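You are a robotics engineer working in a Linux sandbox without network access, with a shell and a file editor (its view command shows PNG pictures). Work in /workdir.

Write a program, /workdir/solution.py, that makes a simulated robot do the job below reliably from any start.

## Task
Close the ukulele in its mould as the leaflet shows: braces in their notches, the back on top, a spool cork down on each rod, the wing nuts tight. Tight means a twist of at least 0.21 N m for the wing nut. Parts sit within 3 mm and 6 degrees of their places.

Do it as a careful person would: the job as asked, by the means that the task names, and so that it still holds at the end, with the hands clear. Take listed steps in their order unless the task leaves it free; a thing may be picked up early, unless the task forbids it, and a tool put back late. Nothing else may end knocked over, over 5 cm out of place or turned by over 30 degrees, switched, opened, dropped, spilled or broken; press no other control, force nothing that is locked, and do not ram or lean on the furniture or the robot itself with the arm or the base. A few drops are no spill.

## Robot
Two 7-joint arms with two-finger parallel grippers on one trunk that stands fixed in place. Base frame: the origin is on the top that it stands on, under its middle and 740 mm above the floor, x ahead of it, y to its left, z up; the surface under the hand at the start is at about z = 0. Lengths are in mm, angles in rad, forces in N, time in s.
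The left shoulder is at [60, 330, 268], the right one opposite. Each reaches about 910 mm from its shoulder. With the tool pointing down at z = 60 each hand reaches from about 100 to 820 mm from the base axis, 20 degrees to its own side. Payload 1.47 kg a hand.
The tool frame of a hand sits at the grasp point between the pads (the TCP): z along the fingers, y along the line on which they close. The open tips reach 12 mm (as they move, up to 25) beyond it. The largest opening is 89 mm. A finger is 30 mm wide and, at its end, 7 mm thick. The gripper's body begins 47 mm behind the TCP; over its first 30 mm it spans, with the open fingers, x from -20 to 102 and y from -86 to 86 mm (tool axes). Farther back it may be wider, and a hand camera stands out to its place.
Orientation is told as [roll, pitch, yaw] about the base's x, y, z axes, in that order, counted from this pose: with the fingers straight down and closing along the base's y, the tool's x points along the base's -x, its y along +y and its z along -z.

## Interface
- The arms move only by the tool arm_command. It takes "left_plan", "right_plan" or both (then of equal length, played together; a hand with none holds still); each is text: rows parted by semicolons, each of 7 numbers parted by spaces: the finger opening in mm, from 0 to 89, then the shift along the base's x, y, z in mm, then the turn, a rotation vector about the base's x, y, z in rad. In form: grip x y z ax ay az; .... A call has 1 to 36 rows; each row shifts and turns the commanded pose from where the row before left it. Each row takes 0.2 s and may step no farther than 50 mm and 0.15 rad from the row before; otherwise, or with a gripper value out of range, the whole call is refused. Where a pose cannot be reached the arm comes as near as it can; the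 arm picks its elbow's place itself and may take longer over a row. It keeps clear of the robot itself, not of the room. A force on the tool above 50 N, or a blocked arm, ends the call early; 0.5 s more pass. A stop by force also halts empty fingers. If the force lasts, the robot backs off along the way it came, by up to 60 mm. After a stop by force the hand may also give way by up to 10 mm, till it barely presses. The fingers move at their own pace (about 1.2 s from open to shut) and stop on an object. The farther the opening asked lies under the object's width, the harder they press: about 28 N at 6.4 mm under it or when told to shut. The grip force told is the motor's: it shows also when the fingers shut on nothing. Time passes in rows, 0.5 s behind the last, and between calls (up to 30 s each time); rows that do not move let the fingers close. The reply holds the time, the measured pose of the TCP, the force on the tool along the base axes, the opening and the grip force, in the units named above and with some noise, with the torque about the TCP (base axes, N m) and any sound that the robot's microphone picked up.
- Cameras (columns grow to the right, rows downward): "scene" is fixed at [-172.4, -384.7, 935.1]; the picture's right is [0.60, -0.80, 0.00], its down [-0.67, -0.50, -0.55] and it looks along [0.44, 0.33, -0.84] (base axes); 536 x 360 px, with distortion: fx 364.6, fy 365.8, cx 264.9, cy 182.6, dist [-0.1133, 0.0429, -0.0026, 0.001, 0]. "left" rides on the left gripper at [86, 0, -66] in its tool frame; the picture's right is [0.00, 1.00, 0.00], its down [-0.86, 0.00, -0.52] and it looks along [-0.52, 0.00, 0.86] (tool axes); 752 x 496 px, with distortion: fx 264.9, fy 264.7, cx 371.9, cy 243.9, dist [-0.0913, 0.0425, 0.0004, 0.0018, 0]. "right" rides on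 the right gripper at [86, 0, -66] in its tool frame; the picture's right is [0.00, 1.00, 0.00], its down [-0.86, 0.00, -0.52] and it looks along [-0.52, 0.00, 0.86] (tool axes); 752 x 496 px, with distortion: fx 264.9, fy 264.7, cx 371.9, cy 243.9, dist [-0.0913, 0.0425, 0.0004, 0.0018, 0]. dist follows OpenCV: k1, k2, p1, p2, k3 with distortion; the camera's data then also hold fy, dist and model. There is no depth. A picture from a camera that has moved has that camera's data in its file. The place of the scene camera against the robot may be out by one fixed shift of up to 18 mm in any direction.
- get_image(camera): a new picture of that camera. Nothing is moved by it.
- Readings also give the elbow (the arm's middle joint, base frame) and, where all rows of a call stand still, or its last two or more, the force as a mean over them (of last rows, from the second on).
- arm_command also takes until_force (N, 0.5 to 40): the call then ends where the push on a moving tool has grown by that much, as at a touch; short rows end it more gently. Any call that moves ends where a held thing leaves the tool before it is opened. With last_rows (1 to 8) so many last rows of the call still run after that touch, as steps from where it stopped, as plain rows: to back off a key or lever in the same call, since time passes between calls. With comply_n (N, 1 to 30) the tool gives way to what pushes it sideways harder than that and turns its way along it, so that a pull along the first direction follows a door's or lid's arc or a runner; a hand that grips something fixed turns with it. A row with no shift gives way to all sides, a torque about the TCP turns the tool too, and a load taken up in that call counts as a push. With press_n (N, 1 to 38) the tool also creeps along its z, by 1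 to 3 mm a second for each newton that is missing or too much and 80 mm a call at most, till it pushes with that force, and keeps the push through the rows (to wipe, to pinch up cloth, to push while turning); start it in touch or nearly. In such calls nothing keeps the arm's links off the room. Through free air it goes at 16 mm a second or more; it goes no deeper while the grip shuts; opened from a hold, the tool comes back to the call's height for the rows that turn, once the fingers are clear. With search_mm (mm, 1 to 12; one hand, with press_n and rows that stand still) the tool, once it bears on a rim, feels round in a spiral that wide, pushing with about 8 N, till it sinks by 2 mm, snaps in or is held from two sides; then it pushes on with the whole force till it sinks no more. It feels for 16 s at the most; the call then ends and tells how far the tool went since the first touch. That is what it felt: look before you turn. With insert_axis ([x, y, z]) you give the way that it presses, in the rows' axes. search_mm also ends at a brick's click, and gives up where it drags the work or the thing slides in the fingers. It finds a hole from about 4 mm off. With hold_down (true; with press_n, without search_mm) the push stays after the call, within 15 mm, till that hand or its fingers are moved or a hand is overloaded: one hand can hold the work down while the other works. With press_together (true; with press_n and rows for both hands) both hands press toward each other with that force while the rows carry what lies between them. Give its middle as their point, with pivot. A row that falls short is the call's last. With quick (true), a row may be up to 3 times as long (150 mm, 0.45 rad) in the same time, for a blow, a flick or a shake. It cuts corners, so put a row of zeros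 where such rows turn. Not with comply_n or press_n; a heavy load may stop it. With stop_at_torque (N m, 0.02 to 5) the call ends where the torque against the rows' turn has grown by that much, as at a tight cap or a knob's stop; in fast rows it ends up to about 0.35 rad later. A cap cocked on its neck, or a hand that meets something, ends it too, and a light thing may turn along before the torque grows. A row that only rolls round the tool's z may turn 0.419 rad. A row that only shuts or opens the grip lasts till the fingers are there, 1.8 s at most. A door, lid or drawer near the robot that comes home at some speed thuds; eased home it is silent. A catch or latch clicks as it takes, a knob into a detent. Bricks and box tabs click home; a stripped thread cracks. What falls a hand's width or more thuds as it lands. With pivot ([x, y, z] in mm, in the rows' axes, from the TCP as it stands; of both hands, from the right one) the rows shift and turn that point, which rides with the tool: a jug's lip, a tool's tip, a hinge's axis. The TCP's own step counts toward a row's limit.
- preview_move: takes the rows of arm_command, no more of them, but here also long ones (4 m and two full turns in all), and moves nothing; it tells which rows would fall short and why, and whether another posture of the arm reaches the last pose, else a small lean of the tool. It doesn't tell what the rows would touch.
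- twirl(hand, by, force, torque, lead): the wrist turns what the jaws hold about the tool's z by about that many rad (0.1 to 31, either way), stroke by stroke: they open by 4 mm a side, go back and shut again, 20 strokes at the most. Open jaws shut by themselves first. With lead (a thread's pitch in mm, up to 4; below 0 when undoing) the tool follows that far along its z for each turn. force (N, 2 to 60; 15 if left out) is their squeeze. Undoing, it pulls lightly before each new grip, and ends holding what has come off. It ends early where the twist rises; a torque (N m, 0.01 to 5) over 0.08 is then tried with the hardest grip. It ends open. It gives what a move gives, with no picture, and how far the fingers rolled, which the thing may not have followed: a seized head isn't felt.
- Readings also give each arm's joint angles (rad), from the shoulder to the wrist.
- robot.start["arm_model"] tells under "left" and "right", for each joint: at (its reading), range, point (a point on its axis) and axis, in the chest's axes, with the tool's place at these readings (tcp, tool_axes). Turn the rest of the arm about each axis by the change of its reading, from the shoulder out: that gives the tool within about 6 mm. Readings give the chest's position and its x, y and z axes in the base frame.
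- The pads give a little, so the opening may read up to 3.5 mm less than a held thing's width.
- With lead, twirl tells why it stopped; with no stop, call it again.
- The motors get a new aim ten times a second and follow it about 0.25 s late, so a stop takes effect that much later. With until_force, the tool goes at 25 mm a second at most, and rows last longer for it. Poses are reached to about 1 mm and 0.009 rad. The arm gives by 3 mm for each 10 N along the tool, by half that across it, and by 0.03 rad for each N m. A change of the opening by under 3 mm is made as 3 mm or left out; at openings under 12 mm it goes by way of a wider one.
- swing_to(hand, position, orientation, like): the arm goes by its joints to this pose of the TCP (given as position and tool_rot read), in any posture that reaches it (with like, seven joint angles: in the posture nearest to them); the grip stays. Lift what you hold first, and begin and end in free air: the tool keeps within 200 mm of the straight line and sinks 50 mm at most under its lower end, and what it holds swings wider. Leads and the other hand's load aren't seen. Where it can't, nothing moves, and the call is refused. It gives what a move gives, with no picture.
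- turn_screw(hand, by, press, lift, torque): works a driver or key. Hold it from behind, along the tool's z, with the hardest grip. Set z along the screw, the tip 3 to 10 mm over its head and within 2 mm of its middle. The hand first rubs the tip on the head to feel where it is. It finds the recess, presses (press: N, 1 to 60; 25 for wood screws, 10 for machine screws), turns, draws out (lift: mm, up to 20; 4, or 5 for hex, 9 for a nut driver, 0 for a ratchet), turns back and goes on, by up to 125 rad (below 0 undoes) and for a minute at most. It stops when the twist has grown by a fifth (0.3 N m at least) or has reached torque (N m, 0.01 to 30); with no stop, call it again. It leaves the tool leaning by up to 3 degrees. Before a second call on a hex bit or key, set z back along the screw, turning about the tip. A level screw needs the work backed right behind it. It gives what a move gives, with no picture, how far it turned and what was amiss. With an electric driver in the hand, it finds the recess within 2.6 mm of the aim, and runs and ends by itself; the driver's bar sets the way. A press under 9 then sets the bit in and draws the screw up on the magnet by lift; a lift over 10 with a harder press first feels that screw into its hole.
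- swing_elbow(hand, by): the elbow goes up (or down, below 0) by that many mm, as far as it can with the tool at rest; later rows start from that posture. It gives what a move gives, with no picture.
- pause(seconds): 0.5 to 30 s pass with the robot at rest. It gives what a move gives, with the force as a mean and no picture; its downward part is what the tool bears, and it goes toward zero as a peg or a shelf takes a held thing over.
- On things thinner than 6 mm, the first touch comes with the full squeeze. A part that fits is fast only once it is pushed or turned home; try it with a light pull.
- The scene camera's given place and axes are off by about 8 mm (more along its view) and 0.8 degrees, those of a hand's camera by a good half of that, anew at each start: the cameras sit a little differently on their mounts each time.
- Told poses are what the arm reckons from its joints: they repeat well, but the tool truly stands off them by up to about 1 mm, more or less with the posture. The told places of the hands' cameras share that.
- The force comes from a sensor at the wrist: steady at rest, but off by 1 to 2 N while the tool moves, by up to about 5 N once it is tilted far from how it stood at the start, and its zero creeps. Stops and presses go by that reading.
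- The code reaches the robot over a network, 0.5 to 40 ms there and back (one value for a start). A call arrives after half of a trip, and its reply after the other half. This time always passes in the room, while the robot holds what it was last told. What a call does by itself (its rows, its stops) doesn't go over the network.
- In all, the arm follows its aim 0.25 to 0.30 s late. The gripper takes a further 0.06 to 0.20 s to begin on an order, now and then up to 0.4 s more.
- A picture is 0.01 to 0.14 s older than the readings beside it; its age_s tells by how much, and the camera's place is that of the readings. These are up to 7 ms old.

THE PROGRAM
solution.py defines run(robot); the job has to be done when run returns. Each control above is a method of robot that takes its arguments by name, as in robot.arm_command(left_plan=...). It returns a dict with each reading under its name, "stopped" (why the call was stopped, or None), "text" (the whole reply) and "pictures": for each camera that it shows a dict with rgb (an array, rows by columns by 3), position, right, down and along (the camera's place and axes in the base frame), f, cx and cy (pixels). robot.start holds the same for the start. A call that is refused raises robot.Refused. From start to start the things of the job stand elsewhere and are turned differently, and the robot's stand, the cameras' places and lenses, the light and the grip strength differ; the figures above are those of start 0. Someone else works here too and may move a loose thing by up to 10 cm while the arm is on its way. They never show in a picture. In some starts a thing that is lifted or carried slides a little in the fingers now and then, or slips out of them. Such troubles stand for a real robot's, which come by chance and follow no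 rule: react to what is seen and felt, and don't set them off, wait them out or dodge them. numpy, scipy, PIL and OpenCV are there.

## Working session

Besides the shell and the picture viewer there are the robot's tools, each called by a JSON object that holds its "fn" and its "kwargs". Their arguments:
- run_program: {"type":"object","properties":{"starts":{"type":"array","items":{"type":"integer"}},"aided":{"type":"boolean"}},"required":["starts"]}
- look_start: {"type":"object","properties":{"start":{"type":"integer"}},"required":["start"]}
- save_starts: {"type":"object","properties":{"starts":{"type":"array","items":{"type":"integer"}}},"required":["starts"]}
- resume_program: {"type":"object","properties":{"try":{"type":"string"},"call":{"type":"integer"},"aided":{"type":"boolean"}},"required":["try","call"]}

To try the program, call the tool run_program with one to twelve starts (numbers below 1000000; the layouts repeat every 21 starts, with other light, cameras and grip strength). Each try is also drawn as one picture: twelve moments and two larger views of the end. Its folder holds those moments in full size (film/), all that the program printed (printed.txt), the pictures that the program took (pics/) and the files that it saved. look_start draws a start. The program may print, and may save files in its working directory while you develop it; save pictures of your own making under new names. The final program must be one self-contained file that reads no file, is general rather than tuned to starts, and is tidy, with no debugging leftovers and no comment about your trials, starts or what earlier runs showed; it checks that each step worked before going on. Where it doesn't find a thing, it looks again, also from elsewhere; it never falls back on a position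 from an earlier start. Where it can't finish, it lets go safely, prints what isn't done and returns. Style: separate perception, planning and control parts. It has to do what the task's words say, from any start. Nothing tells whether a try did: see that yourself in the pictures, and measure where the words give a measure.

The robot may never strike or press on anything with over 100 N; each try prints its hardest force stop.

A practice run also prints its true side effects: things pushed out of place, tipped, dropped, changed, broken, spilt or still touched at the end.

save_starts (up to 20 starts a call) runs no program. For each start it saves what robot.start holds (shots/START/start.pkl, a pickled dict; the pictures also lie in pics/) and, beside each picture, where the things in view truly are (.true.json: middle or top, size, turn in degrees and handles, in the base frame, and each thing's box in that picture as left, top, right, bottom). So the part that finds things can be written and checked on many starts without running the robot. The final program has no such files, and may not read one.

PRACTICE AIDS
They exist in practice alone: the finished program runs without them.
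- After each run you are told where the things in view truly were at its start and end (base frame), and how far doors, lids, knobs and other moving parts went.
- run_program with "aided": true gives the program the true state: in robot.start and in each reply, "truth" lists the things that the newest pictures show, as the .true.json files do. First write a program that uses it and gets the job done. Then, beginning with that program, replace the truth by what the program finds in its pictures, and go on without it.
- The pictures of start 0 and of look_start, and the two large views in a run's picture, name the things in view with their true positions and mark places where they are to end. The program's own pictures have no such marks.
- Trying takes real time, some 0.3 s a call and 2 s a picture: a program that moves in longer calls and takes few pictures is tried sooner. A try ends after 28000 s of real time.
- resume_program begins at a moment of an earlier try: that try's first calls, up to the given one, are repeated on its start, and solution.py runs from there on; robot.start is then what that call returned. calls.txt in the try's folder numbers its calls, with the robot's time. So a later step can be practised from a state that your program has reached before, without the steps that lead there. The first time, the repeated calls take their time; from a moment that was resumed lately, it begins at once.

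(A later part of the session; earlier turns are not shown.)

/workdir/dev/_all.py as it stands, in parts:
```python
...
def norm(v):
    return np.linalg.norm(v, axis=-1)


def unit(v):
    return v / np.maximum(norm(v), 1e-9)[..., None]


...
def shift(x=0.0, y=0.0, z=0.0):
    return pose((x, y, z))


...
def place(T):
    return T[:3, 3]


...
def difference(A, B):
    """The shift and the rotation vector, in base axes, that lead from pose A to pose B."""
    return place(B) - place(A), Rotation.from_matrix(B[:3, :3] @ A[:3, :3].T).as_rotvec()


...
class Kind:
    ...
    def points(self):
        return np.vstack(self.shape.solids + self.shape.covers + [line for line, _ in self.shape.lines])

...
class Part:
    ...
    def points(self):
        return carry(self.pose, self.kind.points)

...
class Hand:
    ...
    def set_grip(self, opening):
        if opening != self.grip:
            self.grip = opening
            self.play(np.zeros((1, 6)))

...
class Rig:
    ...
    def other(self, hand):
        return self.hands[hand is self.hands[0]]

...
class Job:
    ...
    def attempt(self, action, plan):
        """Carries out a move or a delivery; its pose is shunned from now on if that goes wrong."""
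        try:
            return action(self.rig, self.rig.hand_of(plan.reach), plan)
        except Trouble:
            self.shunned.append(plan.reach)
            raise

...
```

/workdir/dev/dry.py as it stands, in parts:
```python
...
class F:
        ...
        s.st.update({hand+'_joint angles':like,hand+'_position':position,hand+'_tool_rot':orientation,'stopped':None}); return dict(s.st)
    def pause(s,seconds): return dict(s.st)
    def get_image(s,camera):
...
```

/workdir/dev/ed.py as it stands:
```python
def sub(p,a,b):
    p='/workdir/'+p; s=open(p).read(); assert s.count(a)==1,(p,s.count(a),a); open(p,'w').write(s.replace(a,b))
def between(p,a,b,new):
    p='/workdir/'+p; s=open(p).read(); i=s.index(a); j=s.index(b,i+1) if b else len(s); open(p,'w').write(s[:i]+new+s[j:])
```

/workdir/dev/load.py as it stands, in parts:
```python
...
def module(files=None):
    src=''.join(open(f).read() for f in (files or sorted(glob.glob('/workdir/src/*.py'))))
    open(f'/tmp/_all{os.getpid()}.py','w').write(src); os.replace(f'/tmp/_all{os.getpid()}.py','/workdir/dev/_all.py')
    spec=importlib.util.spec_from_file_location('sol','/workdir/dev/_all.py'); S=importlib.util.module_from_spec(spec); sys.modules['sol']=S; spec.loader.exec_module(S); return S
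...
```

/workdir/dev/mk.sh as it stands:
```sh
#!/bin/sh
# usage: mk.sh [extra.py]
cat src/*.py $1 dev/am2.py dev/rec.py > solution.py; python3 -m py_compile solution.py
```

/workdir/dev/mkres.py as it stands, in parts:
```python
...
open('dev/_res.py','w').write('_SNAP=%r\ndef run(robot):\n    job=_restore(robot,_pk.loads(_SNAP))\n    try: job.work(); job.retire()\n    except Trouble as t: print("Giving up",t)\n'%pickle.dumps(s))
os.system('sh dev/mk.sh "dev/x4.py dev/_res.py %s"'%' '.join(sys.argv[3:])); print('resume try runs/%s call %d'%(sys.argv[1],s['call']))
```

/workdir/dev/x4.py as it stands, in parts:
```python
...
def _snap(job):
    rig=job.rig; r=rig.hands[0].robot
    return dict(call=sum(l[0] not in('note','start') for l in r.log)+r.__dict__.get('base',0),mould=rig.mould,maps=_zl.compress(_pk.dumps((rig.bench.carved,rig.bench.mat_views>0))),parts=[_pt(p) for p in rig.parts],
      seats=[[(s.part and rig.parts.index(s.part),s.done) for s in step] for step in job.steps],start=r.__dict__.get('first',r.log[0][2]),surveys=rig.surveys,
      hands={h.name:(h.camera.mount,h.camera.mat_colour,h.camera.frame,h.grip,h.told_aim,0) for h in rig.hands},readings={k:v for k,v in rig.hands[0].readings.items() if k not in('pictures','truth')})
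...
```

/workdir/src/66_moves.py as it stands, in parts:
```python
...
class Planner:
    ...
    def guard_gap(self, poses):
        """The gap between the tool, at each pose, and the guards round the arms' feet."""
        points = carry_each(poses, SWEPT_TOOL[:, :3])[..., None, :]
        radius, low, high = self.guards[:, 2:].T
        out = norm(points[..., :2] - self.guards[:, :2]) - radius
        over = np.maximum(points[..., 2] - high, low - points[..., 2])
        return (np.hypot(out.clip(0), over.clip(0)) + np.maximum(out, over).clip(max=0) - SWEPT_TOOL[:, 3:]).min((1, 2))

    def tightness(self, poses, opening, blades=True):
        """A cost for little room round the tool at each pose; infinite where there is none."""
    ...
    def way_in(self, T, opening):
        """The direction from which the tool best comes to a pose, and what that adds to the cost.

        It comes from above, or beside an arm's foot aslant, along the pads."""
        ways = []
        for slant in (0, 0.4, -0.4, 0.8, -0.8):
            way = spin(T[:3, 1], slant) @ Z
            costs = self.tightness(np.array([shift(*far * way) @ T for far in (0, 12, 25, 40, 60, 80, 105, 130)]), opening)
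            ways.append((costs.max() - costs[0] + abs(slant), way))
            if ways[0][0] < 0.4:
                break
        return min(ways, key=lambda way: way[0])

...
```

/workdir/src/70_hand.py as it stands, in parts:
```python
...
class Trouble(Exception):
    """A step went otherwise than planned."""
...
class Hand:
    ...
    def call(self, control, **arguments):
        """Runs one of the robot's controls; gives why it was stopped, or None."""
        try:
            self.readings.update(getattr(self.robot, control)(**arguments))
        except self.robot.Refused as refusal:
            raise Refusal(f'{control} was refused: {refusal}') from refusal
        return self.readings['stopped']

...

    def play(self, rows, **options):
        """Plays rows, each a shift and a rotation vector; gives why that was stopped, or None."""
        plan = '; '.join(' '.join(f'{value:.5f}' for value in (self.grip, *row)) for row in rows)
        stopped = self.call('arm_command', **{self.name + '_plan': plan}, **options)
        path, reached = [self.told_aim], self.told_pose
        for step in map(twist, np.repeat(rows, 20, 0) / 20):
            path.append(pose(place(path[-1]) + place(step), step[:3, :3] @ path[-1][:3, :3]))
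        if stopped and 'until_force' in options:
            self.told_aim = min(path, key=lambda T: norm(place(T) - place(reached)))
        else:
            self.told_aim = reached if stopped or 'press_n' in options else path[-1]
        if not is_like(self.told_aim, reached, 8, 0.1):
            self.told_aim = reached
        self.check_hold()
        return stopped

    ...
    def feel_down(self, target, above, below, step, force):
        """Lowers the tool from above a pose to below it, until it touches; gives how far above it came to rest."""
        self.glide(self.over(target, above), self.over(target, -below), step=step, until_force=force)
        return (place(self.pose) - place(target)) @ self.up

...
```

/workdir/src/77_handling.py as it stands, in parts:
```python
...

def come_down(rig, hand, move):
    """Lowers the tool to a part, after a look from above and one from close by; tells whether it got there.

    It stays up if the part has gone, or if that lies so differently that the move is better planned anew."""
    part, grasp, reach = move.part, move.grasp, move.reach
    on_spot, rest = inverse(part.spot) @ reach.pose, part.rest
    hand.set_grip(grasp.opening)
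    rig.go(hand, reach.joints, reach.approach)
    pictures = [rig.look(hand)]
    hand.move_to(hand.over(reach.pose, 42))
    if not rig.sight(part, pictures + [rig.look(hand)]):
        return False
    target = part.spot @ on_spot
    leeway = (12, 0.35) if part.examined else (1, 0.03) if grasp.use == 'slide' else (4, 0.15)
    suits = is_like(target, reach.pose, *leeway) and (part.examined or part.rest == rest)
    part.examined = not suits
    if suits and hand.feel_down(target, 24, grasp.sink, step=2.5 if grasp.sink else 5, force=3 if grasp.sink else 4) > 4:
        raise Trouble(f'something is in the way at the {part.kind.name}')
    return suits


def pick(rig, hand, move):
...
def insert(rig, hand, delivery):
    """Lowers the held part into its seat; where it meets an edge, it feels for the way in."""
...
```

```bash
cd /workdir && export OMP_NUM_THREADS=1 OPENBLAS_NUM_THREADS=1 && cat > /tmp/e.py <<'E'
import sys; sys.path.insert(0,'/workdir/dev')
from ed import *
sub('src/66_moves.py','''            costs = self.tightness(np.array([shift(*far * way) @ T for far in (0, 12, 25, 40, 60, 80, 105, 130)]), opening)
            ways.append((costs.max() - costs[0] + abs(slant), way))
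''','''            poses = np.array([shift(*far * way) @ T for far in (0, 12, 25, 40, 60, 80, 105, 130)])
            costs = self.tightness(poses, opening)
            grazing = np.interp(self.guard_gap(poses[3:]).min(), (8, 20), (2, 0))
            ways.append((costs.max() - costs[0] + grazing + abs(slant), way))
''')
sub('src/70_hand.py','''    def play(self, rows, **options):
        """Plays rows, each a shift and a rotation vector; gives why that was stopped, or None."""
        plan = '; '.join(' '.join(f'{value:.5f}' for value in (self.grip, *row)) for row in rows)
        stopped = self.call('arm_command', **{self.name + '_plan': plan}, **options)
''','''    def plan_of(self, rows):
        return {self.name + '_plan': '; '.join(' '.join(f'{value:.5f}' for value in (self.grip, *row)) for row in rows)}

    def is_kept_from(self, target):
        """Whether the robot would stop a glide to this pose, to keep the arm off its own body."""
        return "robot's body" in self.robot.preview_move(**self.plan_of([np.r_[difference(self.aim, target)]]))['text']

    def play(self, rows, **options):
        """Plays rows, each a shift and a rotation vector; gives why that was stopped, or None."""
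        stopped = self.call('arm_command', **self.plan_of(rows), **options)
''')
sub('src/77_handling.py','''def come_down(rig, hand, move):''','''def clear_of_feet(rig, hand, target):
    """A pose beside an arm's foot is shifted along the pads, as far as the robot needs to let the tool get there."""
    away = min((place(target)[:2] - other.arm.points[0, :2] for other in rig.hands), key=norm)
    along = unit(target[:3, 0] * (1, 1, 0)) * np.sign(target[:2, 0] @ away)
    tries = [shift(*far * along) @ target for far in (0, 3, 6, 9) if norm(away) < 200]
    return next((T for T in tries if not hand.is_kept_from(shift(*-0.5 * along) @ T)), target)


def come_down(rig, hand, move):''')
sub('src/77_handling.py','''    part.examined = not suits
    if suits and hand.feel_down(target, 24, grasp.sink, step=2.5 if grasp.sink else 5, force=3 if grasp.sink else 4) > 4:
        raise Trouble(f'something is in the way at the {part.kind.name}')
    return suits
''','''    part.examined = not suits
    step, force = (2.5, 3) if grasp.sink else (5, 4)
    if suits and hand.feel_down(clear_of_feet(rig, hand, target), 24, grasp.sink, step, force) > 4:
        raise Trouble(f'something is in the way at the {part.kind.name}')
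    return suits
''')
sub('dev/dry.py','''    def pause(s''','''    def preview_move(s,**k): return dict(text='every row is in reach')
    def pause(s''')
sub('dev/x4.py',"l[0] not in('note','start')","l[0] not in('note','start','preview_move')")
E
python3 /tmp/e.py; grep -n -i preview runs/025*/calls.txt | head -3; tail -3 runs/025*/calls.txt | cut -c1-150; cat dev/mkres.py; sh dev/mk.sh dev/x4.py; (time python3 dev/dry.py 27) 2>&1 | tail -8
```

```text
123:123 251.0 s preview_move
124:124 251.0 s preview_move
125:125 251.0 s preview_move
154 267.5 s swing_to
155 269.5 s swing_to
156 271.8 s swing_to
"""mkres.py RUN K [extra.py]: build a dev solution that resumes from snapshot K of a run"""
import sys,pickle,os
L=pickle.load(open(f'runs/{sys.argv[1]}/log.pkl','rb')); s=[l[1]['snap'] for l in L if l[0]=='note' and l[1].get('tag')=='snap'][int(sys.argv[2])]
open('dev/_res.py','w').write('_SNAP=%r\ndef run(robot):\n    job=_restore(robot,_pk.loads(_SNAP))\n    try: job.work(); job.retire()\n    except Trouble as t: print("Giving up",t)\n'%pickle.dumps(s))
os.system('sh dev/mk.sh "dev/x4.py dev/_res.py %s"'%' '.join(sys.argv[3:])); print('resume try runs/%s call %d'%(sys.argv[1],s['call']))
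calls 504 pics 69 34 s
30246

real	0m35.275s
user	0m34.136s
sys	0m1.260s
```

```bash
cd /workdir && sed -i "s/('note','start','preview_move')/('note','start')/" dev/x4.py && python3 - <<'E'
import sys; sys.path.insert(0,'/workdir/dev')
from ed import *
between('dev/x9.py',"            h.set_grip(m.grasp.opening); rig.go","            if job.attempt(pick","")
E
python3 dev/mkres.py 024_start48 4 dev/x9.py
```

```text
resume try runs/024_start48 call 118
```

{"fn": "resume_program", "kwargs": {"try": "runs/024_start48", "call": 118, "aided": true}}

```text
start 48: the program ran to its end; ended at 268 s after 16 calls; force stops 0; side effects: none; picture: runs/026_start48/film.png
truly, at the start (base frame, mm): middle brace middle [260.0, -182.0, 7.0], turned 154.0 degrees; short brace middle [194.0, 328.0, 7.0], turned 11.0 degrees; long brace middle [196.0, 55.0, 11.0], turned -38.0 degrees; ukulele back middle [375.0, 310.0, 13.0], turned -179.0 degrees; clamp spool middle [408.0, -244.0, 9.0], turned -60.0 degrees; clamp spool middle [417.0, -166.0, 9.0], turned 73.0 degrees; clamp spool middle [556.0, -313.0, 9.0], turned -19.0 degrees; wing nut middle [548.0, -236.0, 7.0], turned 80.0 degrees; wing nut middle [169.0, -326.0, 7.0], turned -98.0 degrees; wing nut middle [491.0, 122.0, 7.0], turned -154.0 degrees; wing nut middle [242.0, -270.0, 7.0], turned 45.0 degrees; wing nut middle [199.0, -198.0, 7.0], turned -86.0 degrees; ukulele leaflet middle [617.0, 40.0, 133.0], turned -90.0 degrees; rectifier valve middle [418.0, -339.0, 57.0], turned -90.0 degrees; power valve middle [333.0, -339.0, 49.0], turned -90.0 degrees; power valve middle [248.0, -339.0, 49.0], turned -90.0 degrees
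truly, at the end (base frame, mm): middle brace middle [260.0, -182.0, 7.0], turned 154.0 degrees; short brace middle [318.0, -229.0, 7.0], turned -150.0 degrees; long brace middle [196.0, 55.0, 11.0], turned -38.0 degrees; ukulele back middle [375.0, 310.0, 13.0], turned -179.0 degrees; clamp spool middle [83.0, 22.0, 9.0], turned 89.0 degrees; clamp spool middle [108.0, -70.0, 9.0], turned -147.0 degrees; clamp spool middle [408.0, -244.0, 9.0], turned -60.0 degrees; clamp spool middle [417.0, -166.0, 9.0], turned 73.0 degrees; clamp spool middle [556.0, -313.0, 9.0], turned -19.0 degrees; wing nut middle [548.0, -236.0, 7.0], turned 80.0 degrees; wing nut middle [139.0, 67.0, 7.0], turned 144.0 degrees; wing nut middle [491.0, 122.0, 7.0], turned -154.0 degrees; wing nut middle [242.0, -270.0, 7.0], turned 45.0 degrees; wing nut middle [199.0, -198.0, 7.0], turned -86.0 degrees; rectifier valve middle [418.0, -339.0, 57.0], turned -90.0 degrees; small valve middle [418.0, -393.0, 43.0], turned -90.0 degrees
left [ 169. -324.   29.] yaw -2.73 pitch -0.30 [ 46.  20. 120.] c23.1 [ 0.68 -0.39  0.18  2.78 -0.53  1.01  2.24]
  held 28.8
real s 85 cpu 5
```

```bash
cd /workdir && python3 dev/mkres.py 024_start56 2 dev/x9.py; cat dev/x8.py
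```

```text
resume try runs/024_start56 call 90
# experiment: only the hard parts (dear moves), till they lie at a depot or are seated
def run(robot):
    job=Job(robot); rig=job.rig; rig.explore(); t0=rig.hands[0].readings['time']; c0=_tm.process_time()
    def hard(p):
        xy=place(p.pose)[:2]; m=carry(inverse(rig.mould),place(p.pose))
        return min(norm(xy-(60,330)),norm(xy-(60,-330)))<150 or p.kind is BRACES[0] and abs(m[0])<126 and abs(m[1])<190
    seats=[s for st in job.steps for s in st]
    _print([(p.kind.name,place(p.pose)[:2].round()) for p in job.loose_parts(seats) if hard(p)])
    for k in range(16):
        try:
            job.tidy_up()
            rig.find_lost_parts()
            parts=[p for p in job.loose_parts(seats) if hard(p)]
            if not parts or _tm.process_time()>c0+300: break
            robot.note(tag='snap',snap=_snap(job))
            PL=job.planner(seats); m=PL.best_move(parts)
            if m is None: _print('no move'); break
            _print(int(rig.hands[0].readings['time']),m.part.kind.name,place(m.part.pose)[:2].round(),m.grasp.use,'c%.1f'%m.reach.cost,'pitch %.0f'%np.degrees(np.arcsin(m.reach.pose[2,0])))
            if m.grasp.use=='slide': job.attempt(slide,m)
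            elif job.attempt(pick,m):
                hand=rig.hand_of(m.reach); _print('  held',round(hand.opening,1))
                if m.delivery.seat and m.part.kind not in BRACES:
                    d=PL.onto_bench(PL.movers[hand is rig.hands[1]],m.part.kind,m.part.rest,m.grasp,0,0); job.deliver(d); d.laid.examined=True
                else: job.deliver(m.delivery)
        except Trouble as e: _print('!!',e)
    job.retire()
```

{"fn": "resume_program", "kwargs": {"try": "runs/024_start56", "call": 90, "aided": true}}

```text
start 56: the program ran to its end; ended at 223 s after 17 calls; force stops 0; side effects: none; picture: runs/027_start56/film.png
truly, at the start (base frame, mm): middle brace middle [85.0, 635.0, 7.0], turned 133.0 degrees; short brace middle [231.0, 684.0, 4.0], turned -153.0 degrees; long brace middle [170.0, 538.0, 10.0], turned 75.0 degrees; ukulele back middle [378.0, 758.0, 13.0], turned 180.0 degrees; clamp spool middle [103.0, 443.0, 9.0], turned -121.0 degrees; clamp spool middle [450.0, 208.0, 9.0], turned -112.0 degrees; clamp spool middle [316.0, 241.0, 9.0], turned -156.0 degrees; clamp spool middle [590.0, 199.0, 9.0], turned -158.0 degrees; wing nut middle [288.0, 318.0, 7.0], turned 45.0 degrees; wing nut middle [245.0, 224.0, 7.0], turned -30.0 degrees; wing nut middle [409.0, 286.0, 7.0], turned 21.0 degrees; wing nut middle [484.0, 490.0, 7.0], turned -101.0 degrees; wing nut middle [138.0, 384.0, 7.0], turned 125.0 degrees; rectifier valve middle [418.0, 111.0, 57.0], turned -90.0 degrees; power valve middle [333.0, 111.0, 49.0], turned -90.0 degrees; small valve middle [418.0, 57.0, 43.0], turned -90.0 degrees
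truly, at the end (base frame, mm): middle brace middle [85.0, 635.0, 7.0], turned 133.0 degrees; short brace middle [231.0, 684.0, 4.0], turned -153.0 degrees; long brace middle [170.0, 538.0, 10.0], turned 75.0 degrees; ukulele back middle [378.0, 758.0, 13.0], turned 180.0 degrees; clamp spool middle [68.0, 760.0, 9.0], turned 22.0 degrees; clamp spool middle [178.0, 780.0, 9.0], turned 168.0 degrees; clamp spool middle [450.0, 208.0, 9.0], turned -112.0 degrees; clamp spool middle [316.0, 241.0, 9.0], turned -156.0 degrees; clamp spool middle [590.0, 199.0, 9.0], turned -158.0 degrees; wing nut middle [288.0, 318.0, 7.0], turned 45.0 degrees; wing nut middle [245.0, 224.0, 7.0], turned -30.0 degrees; wing nut middle [409.0, 286.0, 7.0], turned 21.0 degrees; wing nut middle [484.0, 490.0, 7.0], turned -101.0 degrees; wing nut middle [518.0, 170.0, 9.0], turned 30.0 degrees; rectifier valve middle [418.0, 111.0, 57.0], turned -90.0 degrees; power valve middle [333.0, 111.0, 49.0], turned -90.0 degrees
left [146. 389.  29.] yaw 0.59 pitch 0.70 [78. 52. 91.] c16.6 [-0.02 -0.3   0.02  1.86  0.    1.58 -0.  ]
  held 32.6
real s 74 cpu 5
```

```bash
cd /workdir && sh dev/mk.sh dev/x4.py && du -sh runs && df -h /workdir | tail -1
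```

```text
4.5G	runs
/dev/vda        252G  6.1G   76G   8% /
```

{"fn": "run_program", "kwargs": {"starts": [85,90,92,96,98,102,103,104], "aided": true}}

```text
start 85: the program ran to its end; ended at 1490 s after 890 calls; force stops 0; side effects: none; picture: runs/028_start85/film.png
truly, at the start (base frame, mm): middle brace middle [110.0, 109.0, 7.0], turned 23.0 degrees; short brace middle [163.0, 69.0, 7.0], turned 1.0 degrees; long brace middle [240.0, 24.0, 9.0], turned 179.0 degrees; ukulele back middle [405.0, 278.0, 13.0], turned 171.0 degrees; clamp spool middle [49.0, -186.0, 9.0], turned 135.0 degrees; clamp spool middle [206.0, -261.0, 9.0], turned -95.0 degrees; clamp spool middle [541.0, -328.0, 9.0], turned -19.0 degrees; clamp spool middle [127.0, -244.0, 9.0], turned -2.0 degrees; clamp spool middle [365.0, -160.0, 9.0], turned 11.0 degrees; wing nut middle [298.0, -254.0, 7.0], turned -57.0 degrees; wing nut middle [443.0, -133.0, 7.0], turned 117.0 degrees; wing nut middle [403.0, -229.0, 7.0], turned -162.0 degrees; wing nut middle [285.0, -138.0, 7.0], turned 132.0 degrees; wing nut middle [458.0, -208.0, 7.0], turned -123.0 degrees; ukulele leaflet middle [601.0, -64.0, 133.0], turned -88.0 degrees; power valve middle [333.0, -339.0, 49.0], turned -90.0 degrees
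truly, at the end (base frame, mm): ukulele back middle [359.0, 40.0, 83.0], turned -90.0 degrees; clamp spool middle [430.0, 118.0, 82.0], turned 61.0 degrees; clamp spool middle [286.0, 118.0, 82.0], turned 156.0 degrees; clamp spool middle [358.0, -91.0, 82.0], turned -82.0 degrees; clamp spool middle [448.0, -16.0, 82.0], turned -146.0 degrees; clamp spool middle [268.0, -16.0, 82.0], turned -100.0 degrees; wing nut middle [430.0, 118.0, 99.0], turned -142.0 degrees; wing nut middle [358.0, -90.0, 99.0], turned 126.0 degrees; wing nut middle [268.0, -15.0, 99.0], turned 5.0 degrees; wing nut middle [448.0, -15.0, 99.0], turned -162.0 degrees; wing nut middle [286.0, 118.0, 99.0], turned 3.0 degrees; power valve middle [333.0, -339.0, 49.0], turned -90.0 degrees; rectifier valve middle [418.0, -339.0, 57.0], turned -90.0 degrees; power valve middle [248.0, -339.0, 49.0], turned -90.0 degrees; small valve middle [333.0, -393.0, 43.0], turned -90.0 degrees; small valve middle [248.0, -393.0, 43.0], turned -90.0 degrees
[241] Trying again: the long brace does not slide on
[858] Trying again: the fingers missed the wing nut
[1311] Trying again: the fingers missed the wing nut
[1490] The ukulele is closed and clamped.
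real s 2668 cpu 107

start 90: the program ran to its end; ended at 1529 s after 870 calls; force stops 0; side effects: none; picture: runs/028_start90/film.png
truly, at the start (base frame, mm): middle brace middle [260.0, -182.0, 7.0], turned 154.0 degrees; long brace middle [196.0, 55.0, 11.0], turned -38.0 degrees; ukulele back middle [375.0, 310.0, 13.0], turned -179.0 degrees; clamp spool middle [408.0, -244.0, 9.0], turned -60.0 degrees; clamp spool middle [417.0, -166.0, 9.0], turned 73.0 degrees; clamp spool middle [556.0, -313.0, 9.0], turned -19.0 degrees; wing nut middle [548.0, -236.0, 7.0], turned 80.0 degrees; wing nut middle [169.0, -326.0, 7.0], turned -98.0 degrees; wing nut middle [491.0, 122.0, 7.0], turned -154.0 degrees; wing nut middle [242.0, -270.0, 7.0], turned 45.0 degrees; wing nut middle [199.0, -198.0, 7.0], turned -86.0 degrees; ukulele leaflet middle [617.0, 40.0, 133.0], turned -90.0 degrees; rectifier valve middle [418.0, -339.0, 57.0], turned -90.0 degrees; power valve middle [333.0, -339.0, 49.0], turned -90.0 degrees; small valve middle [418.0, -393.0, 43.0], turned -90.0 degrees; power valve middle [248.0, -339.0, 49.0], turned -90.0 degrees
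truly, at the end (base frame, mm): ukulele back middle [359.0, 40.0, 83.0], turned -90.0 degrees; clamp spool middle [268.0, -15.0, 82.0], turned -92.0 degrees; clamp spool middle [430.0, 118.0, 82.0], turned -83.0 degrees; clamp spool middle [358.0, -91.0, 82.0], turned -111.0 degrees; clamp spool middle [448.0, -14.0, 82.0], turned -156.0 degrees; clamp spool middle [286.0, 119.0, 82.0], turned -78.0 degrees; wing nut middle [358.0, -90.0, 99.0], turned -82.0 degrees; wing nut middle [430.0, 118.0, 99.0], turned -143.0 degrees; wing nut middle [286.0, 118.0, 99.0], turned 4.0 degrees; wing nut middle [448.0, -15.0, 99.0], turned -172.0 degrees; wing nut middle [268.0, -15.0, 99.0], turned 127.0 degrees
[366] Trying again: the spool gives way in the fingers
[524] Trying again: the spool does not go into its place
[1362] Trying again: the fingers missed the wing nut
[1529] The ukulele is closed and clamped.
real s 2839 cpu 97

start 92: the program ran to its end; ended at 1246 s after 759 calls; force stops 0; side effects: none; picture: runs/028_start92/film.png
truly, at the start (base frame, mm): middle brace middle [225.0, -109.0, 9.0], turned 23.0 degrees; short brace middle [413.0, 250.0, 7.0], turned -90.0 degrees; long brace middle [81.0, -126.0, 7.0], turned 4.0 degrees; ukulele back middle [442.0, 358.0, 13.0], turned 177.0 degrees; clamp spool middle [178.0, -309.0, 9.0], turned -106.0 degrees; clamp spool middle [99.0, -9.0, 9.0], turned -156.0 degrees; clamp spool middle [348.0, -207.0, 9.0], turned -178.0 degrees; clamp spool middle [337.0, -134.0, 9.0], turned -72.0 degrees; clamp spool middle [658.0, -307.0, 9.0], turned 28.0 degrees; wing nut middle [273.0, -248.0, 7.0], turned 2.0 degrees; wing nut middle [644.0, -216.0, 7.0], turned -59.0 degrees;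 wing nut middle [400.0, -262.0, 7.0], turned 98.0 degrees; wing nut middle [484.0, -145.0, 7.0], turned -10.0 degrees; rectifier valve middle [418.0, -339.0, 57.0], turned -90.0 degrees; power valve middle [333.0, -339.0, 49.0], turned -90.0 degrees; small valve middle [418.0, -393.0, 43.0], turned -90.0 degrees
truly, at the end (base frame, mm): ukulele back middle [358.0, 40.0, 83.0], turned -90.0 degrees; clamp spool middle [447.0, -15.0, 82.0], turned 175.0 degrees; clamp spool middle [358.0, -91.0, 82.0], turned 180.0 degrees; clamp spool middle [286.0, 118.0, 82.0], turned -117.0 degrees; clamp spool middle [430.0, 118.0, 82.0], turned -39.0 degrees; clamp spool middle [268.0, -15.0, 82.0], turned -145.0 degrees; wing nut middle [430.0, 118.0, 99.0], turned -143.0 degrees; wing nut middle [286.0, 118.0, 99.0], turned 5.0 degrees; wing nut middle [358.0, -90.0, 99.0], turned 131.0 degrees; wing nut middle [448.0, -15.0, 99.0], turned 96.0 degrees; wing nut middle [268.0, -15.0, 99.0], turned 125.0 degrees; rectifier valve middle [418.0, -339.0, 57.0], turned -90.0 degrees; small valve middle [418.0, -393.0, 43.0], turned -90.0 degrees; power valve middle [333.0, -339.0, 49.0], turned -90.0 degrees; small valve middle [333.0, -393.0, 43.0], turned -90.0 degrees; power valve middle [248.0, -339.0, 49.0], turned -90.0 degrees
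[1245] The ukulele is closed and clamped.
real s 2378 cpu 83

start 96: the program ran to its end; ended at 1322 s after 807 calls; force stops 0; side effects: none; picture: runs/028_start96/film.png
truly, at the start (base frame, mm): middle brace middle [105.0, 534.0, 7.0], turned -179.0 degrees; short brace middle [263.0, 508.0, 7.0], turned -96.0 degrees; long brace middle [139.0, 190.0, 7.0], turned 17.0 degrees; ukulele back middle [364.0, 621.0, 13.0], turned -179.0 degrees; clamp spool middle [368.0, 135.0, 9.0], turned -25.0 degrees; clamp spool middle [428.0, 45.0, 9.0], turned 112.0 degrees; clamp spool middle [292.0, 122.0, 9.0], turned 58.0 degrees; clamp spool middle [603.0, 25.0, 9.0], turned 121.0 degrees; clamp spool middle [362.0, 53.0, 9.0], turned -150.0 degrees; wing nut middle [224.0, 38.0, 7.0], turned 87.0 degrees; wing nut middle [70.0, 110.0, 7.0], turned -37.0 degrees; wing nut middle [233.0, 356.0, 7.0], turned 77.0 degrees; wing nut middle [476.0, 134.0, 7.0], turned -58.0 degrees; rectifier valve middle [418.0, -39.0, 57.0], turned -90.0 degrees; power valve middle [333.0, -39.0, 49.0], turned -90.0 degrees; small valve middle [418.0, -93.0, 43.0], turned -90.0 degrees
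truly, at the end (base frame, mm): ukulele back middle [358.0, 341.0, 83.0], turned -90.0 degrees; clamp spool middle [267.0, 285.0, 82.0], turned 91.0 degrees; clamp spool middle [430.0, 418.0, 82.0], turned -35.0 degrees; clamp spool middle [286.0, 418.0, 82.0], turned -158.0 degrees; clamp spool middle [448.0, 285.0, 82.0], turned -35.0 degrees; clamp spool middle [358.0, 210.0, 82.0], turned 121.0 degrees; wing nut middle [268.0, 285.0, 99.0], turned 68.0 degrees; wing nut middle [358.0, 210.0, 99.0], turned 4.0 degrees; wing nut middle [430.0, 418.0, 99.0], turned -83.0 degrees; amplifier leaflet middle [617.0, -310.0, 133.0], turned -90.0 degrees; rectifier valve middle [418.0, -39.0, 57.0], turned -90.0 degrees; power valve middle [333.0, -39.0, 49.0], turned -90.0 degrees; power valve middle [248.0, -39.0, 49.0], turned -90.0 degrees; small valve middle [418.0, -93.0, 43.0], turned -90.0 degrees; small valve middle [333.0, -93.0, 43.0], turned -90.0 degrees; ukulele leaflet middle [618.0, 342.0, 133.0], turned -90.0 degrees
[154] Trying again: the wing nut has slipped out
[1322] The ukulele is closed and clamped.
real s 2531 cpu 95

start 98: the program ran to its end; ended at 1372 s after 806 calls; force stops 0; side effects: none; picture: runs/028_start98/film.png
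truly, at the start (base frame, mm): middle brace middle [85.0, 635.0, 7.0], turned 133.0 degrees; short brace middle [231.0, 684.0, 4.0], turned -153.0 degrees; long brace middle [170.0, 538.0, 10.0], turned 75.0 degrees; ukulele back middle [378.0, 758.0, 13.0], turned -180.0 degrees; clamp spool middle [103.0, 443.0, 9.0], turned -121.0 degrees; clamp spool middle [450.0, 208.0, 9.0], turned -112.0 degrees; clamp spool middle [316.0, 241.0, 9.0], turned -156.0 degrees; clamp spool middle [590.0, 199.0, 9.0], turned -158.0 degrees; wing nut middle [287.0, 318.0, 7.0], turned 45.0 degrees; wing nut middle [245.0, 224.0, 7.0], turned -30.0 degrees; wing nut middle [409.0, 286.0, 7.0], turned 21.0 degrees; wing nut middle [484.0, 490.0, 7.0], turned -101.0 degrees; wing nut middle [138.0, 384.0, 7.0], turned 125.0 degrees; rectifier valve middle [418.0, 111.0, 57.0], turned -90.0 degrees; small valve middle [418.0, 57.0, 43.0], turned -90.0 degrees; small valve middle [333.0, 57.0, 43.0], turned -90.0 degrees
truly, at the end (base frame, mm): ukulele back middle [358.0, 490.0, 83.0], turned -90.0 degrees; clamp spool middle [358.0, 359.0, 82.0], turned 132.0 degrees; clamp spool middle [430.0, 568.0, 82.0], turned -101.0 degrees; clamp spool middle [285.0, 568.0, 82.0], turned -169.0 degrees; clamp spool middle [268.0, 435.0, 82.0], turned -116.0 degrees; clamp spool middle [448.0, 435.0, 82.0], turned 133.0 degrees; wing nut middle [430.0, 568.0, 99.0], turned -53.0 degrees; rectifier valve middle [418.0, 111.0, 57.0], turned -90.0 degrees; power valve middle [333.0, 111.0, 49.0], turned -90.0 degrees; small valve middle [418.0, 57.0, 43.0], turned -90.0 degrees; small valve middle [333.0, 57.0, 43.0], turned -90.0 degrees; power valve middle [248.0, 111.0, 49.0], turned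 -90.0 degrees; small valve middle [248.0, 57.0, 43.0], turned -90.0 degrees; valve block middle [333.0, 85.0, 10.0], turned -90.0 degrees; amplifier leaflet middle [617.0, -160.0, 133.0], turned -90.0 degrees; spares board middle [333.0, -405.0, 10.0], turned -90.0 degrees
[158] Trying again: the wing nut has slipped out
[238] Trying again: the wing nut has slipped out
[1372] The ukulele is closed and clamped.
real s 2529 cpu 103

start 102: the program ran to its end; ended at 1387 s after 810 calls; force stops 0; side effects: none; picture: runs/028_start102/film.png
truly, at the start (base frame, mm): middle brace middle [132.0, 164.0, 7.0], turned 31.0 degrees; short brace middle [173.0, -84.0, 10.0], turned -89.0 degrees; long brace middle [237.0, 60.0, 7.0], turned -4.0 degrees; ukulele back middle [369.0, 335.0, 13.0], turned 172.0 degrees; clamp spool middle [213.0, -217.0, 9.0], turned -48.0 degrees; clamp spool middle [78.0, -90.0, 9.0], turned -27.0 degrees; clamp spool middle [352.0, -188.0, 9.0], turned 48.0 degrees; clamp spool middle [109.0, -193.0, 9.0], turned -40.0 degrees; clamp spool middle [517.0, -241.0, 9.0], turned -71.0 degrees; wing nut middle [480.0, -83.0, 7.0], turned 102.0 degrees; wing nut middle [106.0, 83.0, 7.0], turned 26.0 degrees; wing nut middle [565.0, -310.0, 7.0], turned -126.0 degrees; wing nut middle [267.0, -151.0, 7.0], turned -76.0 degrees; wing nut middle [485.0, -157.0, 7.0], turned -140.0 degrees; rectifier valve middle [418.0, -339.0, 57.0], turned -90.0 degrees; power valve middle [333.0, -339.0, 49.0], turned -90.0 degrees
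truly, at the end (base frame, mm): ukulele back middle [358.0, 40.0, 83.0], turned -90.0 degrees; clamp spool middle [285.0, 118.0, 82.0], turned -32.0 degrees; clamp spool middle [430.0, 118.0, 82.0], turned -47.0 degrees; clamp spool middle [449.0, -15.0, 82.0], turned 1.0 degrees; clamp spool middle [358.0, -90.0, 82.0], turned -63.0 degrees; clamp spool middle [267.0, -15.0, 82.0], turned 102.0 degrees; wing nut middle [430.0, 118.0, 99.0], turned 98.0 degrees; wing nut middle [448.0, -15.0, 99.0], turned 4.0 degrees; wing nut middle [268.0, -15.0, 99.0], turned -52.0 degrees; wing nut middle [286.0, 118.0, 99.0], turned -176.0 degrees; wing nut middle [358.0, -90.0, 99.0], turned -53.0 degrees; rectifier valve middle [418.0, -339.0, 57.0], turned -90.0 degrees; small valve middle [418.0, -393.0, 43.0], turned -90.0 degrees; power valve middle [333.0, -339.0, 49.0], turned -90.0 degrees; small valve middle [333.0, -393.0, 43.0], turned -90.0 degrees; power valve middle [248.0, -339.0, 49.0], turned -90.0 degrees
[1217] Trying again: the wing nut has slipped out
[1242] Trying again: the wing nut has slipped out
[1387] The ukulele is closed and clamped.
real s 2593 cpu 91

start 103: the program ran to its end; ended at 1470 s after 869 calls; force stops 0; side effects: none; picture: runs/028_start103/film.png
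truly, at the start (base frame, mm): middle brace middle [170.0, 110.0, 4.0], turned -3.0 degrees; short brace middle [467.0, 397.0, 7.0], turned -11.0 degrees; long brace middle [114.0, 122.0, 7.0], turned 169.0 degrees; ukulele back middle [324.0, 426.0, 13.0], turned 84.0 degrees; clamp spool middle [327.0, -52.0, 9.0], turned -162.0 degrees; clamp spool middle [103.0, -181.0, 9.0], turned 84.0 degrees; clamp spool middle [398.0, -68.0, 9.0], turned 112.0 degrees; clamp spool middle [97.0, -55.0, 9.0], turned 133.0 degrees; clamp spool middle [595.0, -117.0, 9.0], turned 89.0 degrees; wing nut middle [154.0, -108.0, 7.0], turned -99.0 degrees; wing nut middle [437.0, -143.0, 7.0], turned 118.0 degrees; wing nut middle [469.0, -82.0, 7.0], turned 113.0 degrees; wing nut middle [347.0, -114.0, 7.0], turned 77.0 degrees; wing nut middle [529.0, -145.0, 7.0], turned -142.0 degrees; rectifier valve middle [418.0, -239.0, 57.0], turned -90.0 degrees; power valve middle [333.0, -239.0, 49.0], turned -90.0 degrees
truly, at the end (base frame, mm): ukulele back middle [359.0, 139.0, 83.0], turned -90.0 degrees; clamp spool middle [286.0, 218.0, 82.0], turned -112.0 degrees; clamp spool middle [431.0, 218.0, 82.0], turned -132.0 degrees; clamp spool middle [268.0, 84.0, 82.0], turned -119.0 degrees; clamp spool middle [358.0, 10.0, 82.0], turned 103.0 degrees; clamp spool middle [448.0, 85.0, 82.0], turned 92.0 degrees; wing nut middle [358.0, 10.0, 99.0], turned 39.0 degrees; wing nut middle [286.0, 218.0, 99.0], turned 40.0 degrees; wing nut middle [430.0, 218.0, 99.0], turned 38.0 degrees; wing nut middle [448.0, 85.0, 99.0], turned -54.0 degrees; wing nut middle [268.0, 85.0, 99.0], turned 134.0 degrees; rectifier valve middle [418.0, -239.0, 57.0], turned -90.0 degrees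; power valve middle [333.0, -239.0, 49.0], turned -90.0 degrees; power valve middle [248.0, -239.0, 49.0], turned -90.0 degrees; small valve middle [418.0, -293.0, 43.0], turned -90.0 degrees; small valve middle [333.0, -293.0, 43.0], turned -90.0 degrees
[321] Trying again: the hands are in the way of each other
[426] Trying again: the back has slipped out
[645] Trying again: the wing nut has slipped out
[835] Trying again: the wing nut has slipped out
[1470] The ukulele is closed and clamped.
real s 2648 cpu 138

start 104: the program ran to its end; ended at 1230 s after 764 calls; force stops 0; side effects: none; picture: runs/028_start104/film.png
truly, at the start (base frame, mm): middle brace middle [213.0, -94.0, 10.0], turned 39.0 degrees; short brace middle [129.0, 245.0, 7.0], turned 26.0 degrees; long brace middle [105.0, 30.0, 7.0], turned 32.0 degrees; ukulele back middle [362.0, 292.0, 13.0], turned -172.0 degrees; clamp spool middle [234.0, -220.0, 9.0], turned 177.0 degrees; clamp spool middle [593.0, -271.0, 9.0], turned 12.0 degrees; clamp spool middle [459.0, -161.0, 9.0], turned 41.0 degrees; clamp spool middle [541.0, -351.0, 9.0], turned -30.0 degrees; clamp spool middle [528.0, -224.0, 9.0], turned 171.0 degrees; wing nut middle [120.0, -112.0, 7.0], turned 98.0 degrees; wing nut middle [368.0, -249.0, 7.0], turned -70.0 degrees; wing nut middle [38.0, -99.0, 7.0], turned -32.0 degrees; wing nut middle [140.0, -230.0, 7.0], turned 105.0 degrees; wing nut middle [484.0, 1.0, 7.0], turned 79.0 degrees; power valve middle [333.0, -339.0, 49.0], turned -90.0 degrees; rectifier valve middle [418.0, -339.0, 57.0], turned -90.0 degrees
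truly, at the end (base frame, mm): ukulele back middle [359.0, 40.0, 83.0], turned -90.0 degrees; clamp spool middle [286.0, 118.0, 82.0], turned -154.0 degrees; clamp spool middle [358.0, -91.0, 82.0], turned -156.0 degrees; clamp spool middle [448.0, -15.0, 82.0], turned -168.0 degrees; clamp spool middle [430.0, 118.0, 82.0], turned 51.0 degrees; clamp spool middle [268.0, -15.0, 82.0], turned 143.0 degrees; wing nut middle [358.0, -90.0, 99.0], turned -57.0 degrees; wing nut middle [448.0, -15.0, 99.0], turned -82.0 degrees; wing nut middle [286.0, 118.0, 99.0], turned -175.0 degrees; wing nut middle [268.0, -15.0, 99.0], turned -56.0 degrees; wing nut middle [430.0, 118.0, 99.0], turned -82.0 degrees; rectifier valve middle [418.0, -339.0, 57.0], turned -90.0 degrees; small valve middle [418.0, -393.0, 43.0], turned -90.0 degrees; power valve middle [333.0, -339.0, 49.0], turned -90.0 degrees; small valve middle [333.0, -393.0, 43.0], turned -90.0 degrees; power valve middle [248.0, -339.0, 49.0], turned -90.0 degrees
[206] Trying again: the short brace does not sit in the fingers as planned
[1230] The ukulele is closed and clamped.
real s 2437 cpu 74
```

```bash
cd /workdir && cp -r src bak/src_028 && cat dev/tru.py dev/lg.py | cut -c1-220; ls runs/028_start85
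```

```text
"""nt.py RUN: estimate against truth at each pick look"""
import sys; sys.path.insert(0,'dev')
from cl import *
run=glob.glob(f'runs/{sys.argv[1]}*')[-1][5:]; name=sys.argv[2]; seen=set()
for r in recs(run,['pick']):
    if r.part and name in r.part.kind.name and r.truth:
        things=r.truth['things'] if isinstance(r.truth,dict) else r.truth
        p=S.place(r.part.pose); c=[t for t in things if name in t['name']]
        if not c: continue
        t=min(c,key=lambda t:np.linalg.norm(np.array(t['centre'][:2])-p[:2]))
        if r.held or id(r.move) not in seen: print('%.0f'%r.t,'HELD' if r.held else r.move['what'],{k:v for k,v in t.items() if k not in('name','box','size','handles')})
        seen.add(id(r.move))
"""lg.py RUN [t0 t1]: calls between two times; without times the moves"""
import sys,pickle,numpy as np,glob
np.set_printoptions(precision=1,suppress=True,linewidth=200)
L=pickle.load(open(glob.glob(f'/workdir/runs/{sys.argv[1]}*')[-1]+'/log.pkl','rb')); t=0; n=0; k=0
rng=[float(v) for v in sys.argv[2:4]]
for name,kw,r,_ in L:
    t=r.get('time',t); n+=name not in('note','start')
    on=rng and rng[0]<=t<=rng[1]
    if name=='note':
        if kw['tag']=='snap': k+=1
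        if kw['tag']=='move' and (on or not rng): print('%.0f snap%d %s'%(t,k-1,kw['what']))
        if kw['tag']=='print' and (on or not rng): print('%.0f   !! %s'%(t,kw['text']))
        if on and kw['tag'] not in('snap','move','print'): print('   look',kw['tag'],n+1)
    elif on and name!='get_image' and name!='start':
        if 'refused' in r: print(n,name,'REFUSED',r['refused'][:60]); continue
        h=kw.get('hand') or ('left' if 'left_plan' in kw else 'right'); s=''
        if name=='arm_command':
            R=np.array([x.split() for x in kw[h+'_plan'].split(';')],float); s='%d g%.0f d%s a%.2f '%(len(R),R[0,0],R[:,1:4].sum(0),R[:,6].sum())+' '.join('%s=%s'%(a[:5],b) for a,b in kw.items() if 'plan' not in a)
        print('%.1f %s %s %s -> %s y%.2f o%.1f F%s Tz%.2f %s'%(t,h[0],name[:3],s,np.array(r[h+'_position']),r[h+'_tool_rot'][2],r[h+'_opening'],np.array(r[h+'_contact_force']),r[h+'_ft_torque'][2],(r['stopped'] or '').sp
calls.txt
film
film.png
log.pkl
pics
printed.txt
solution.py
```

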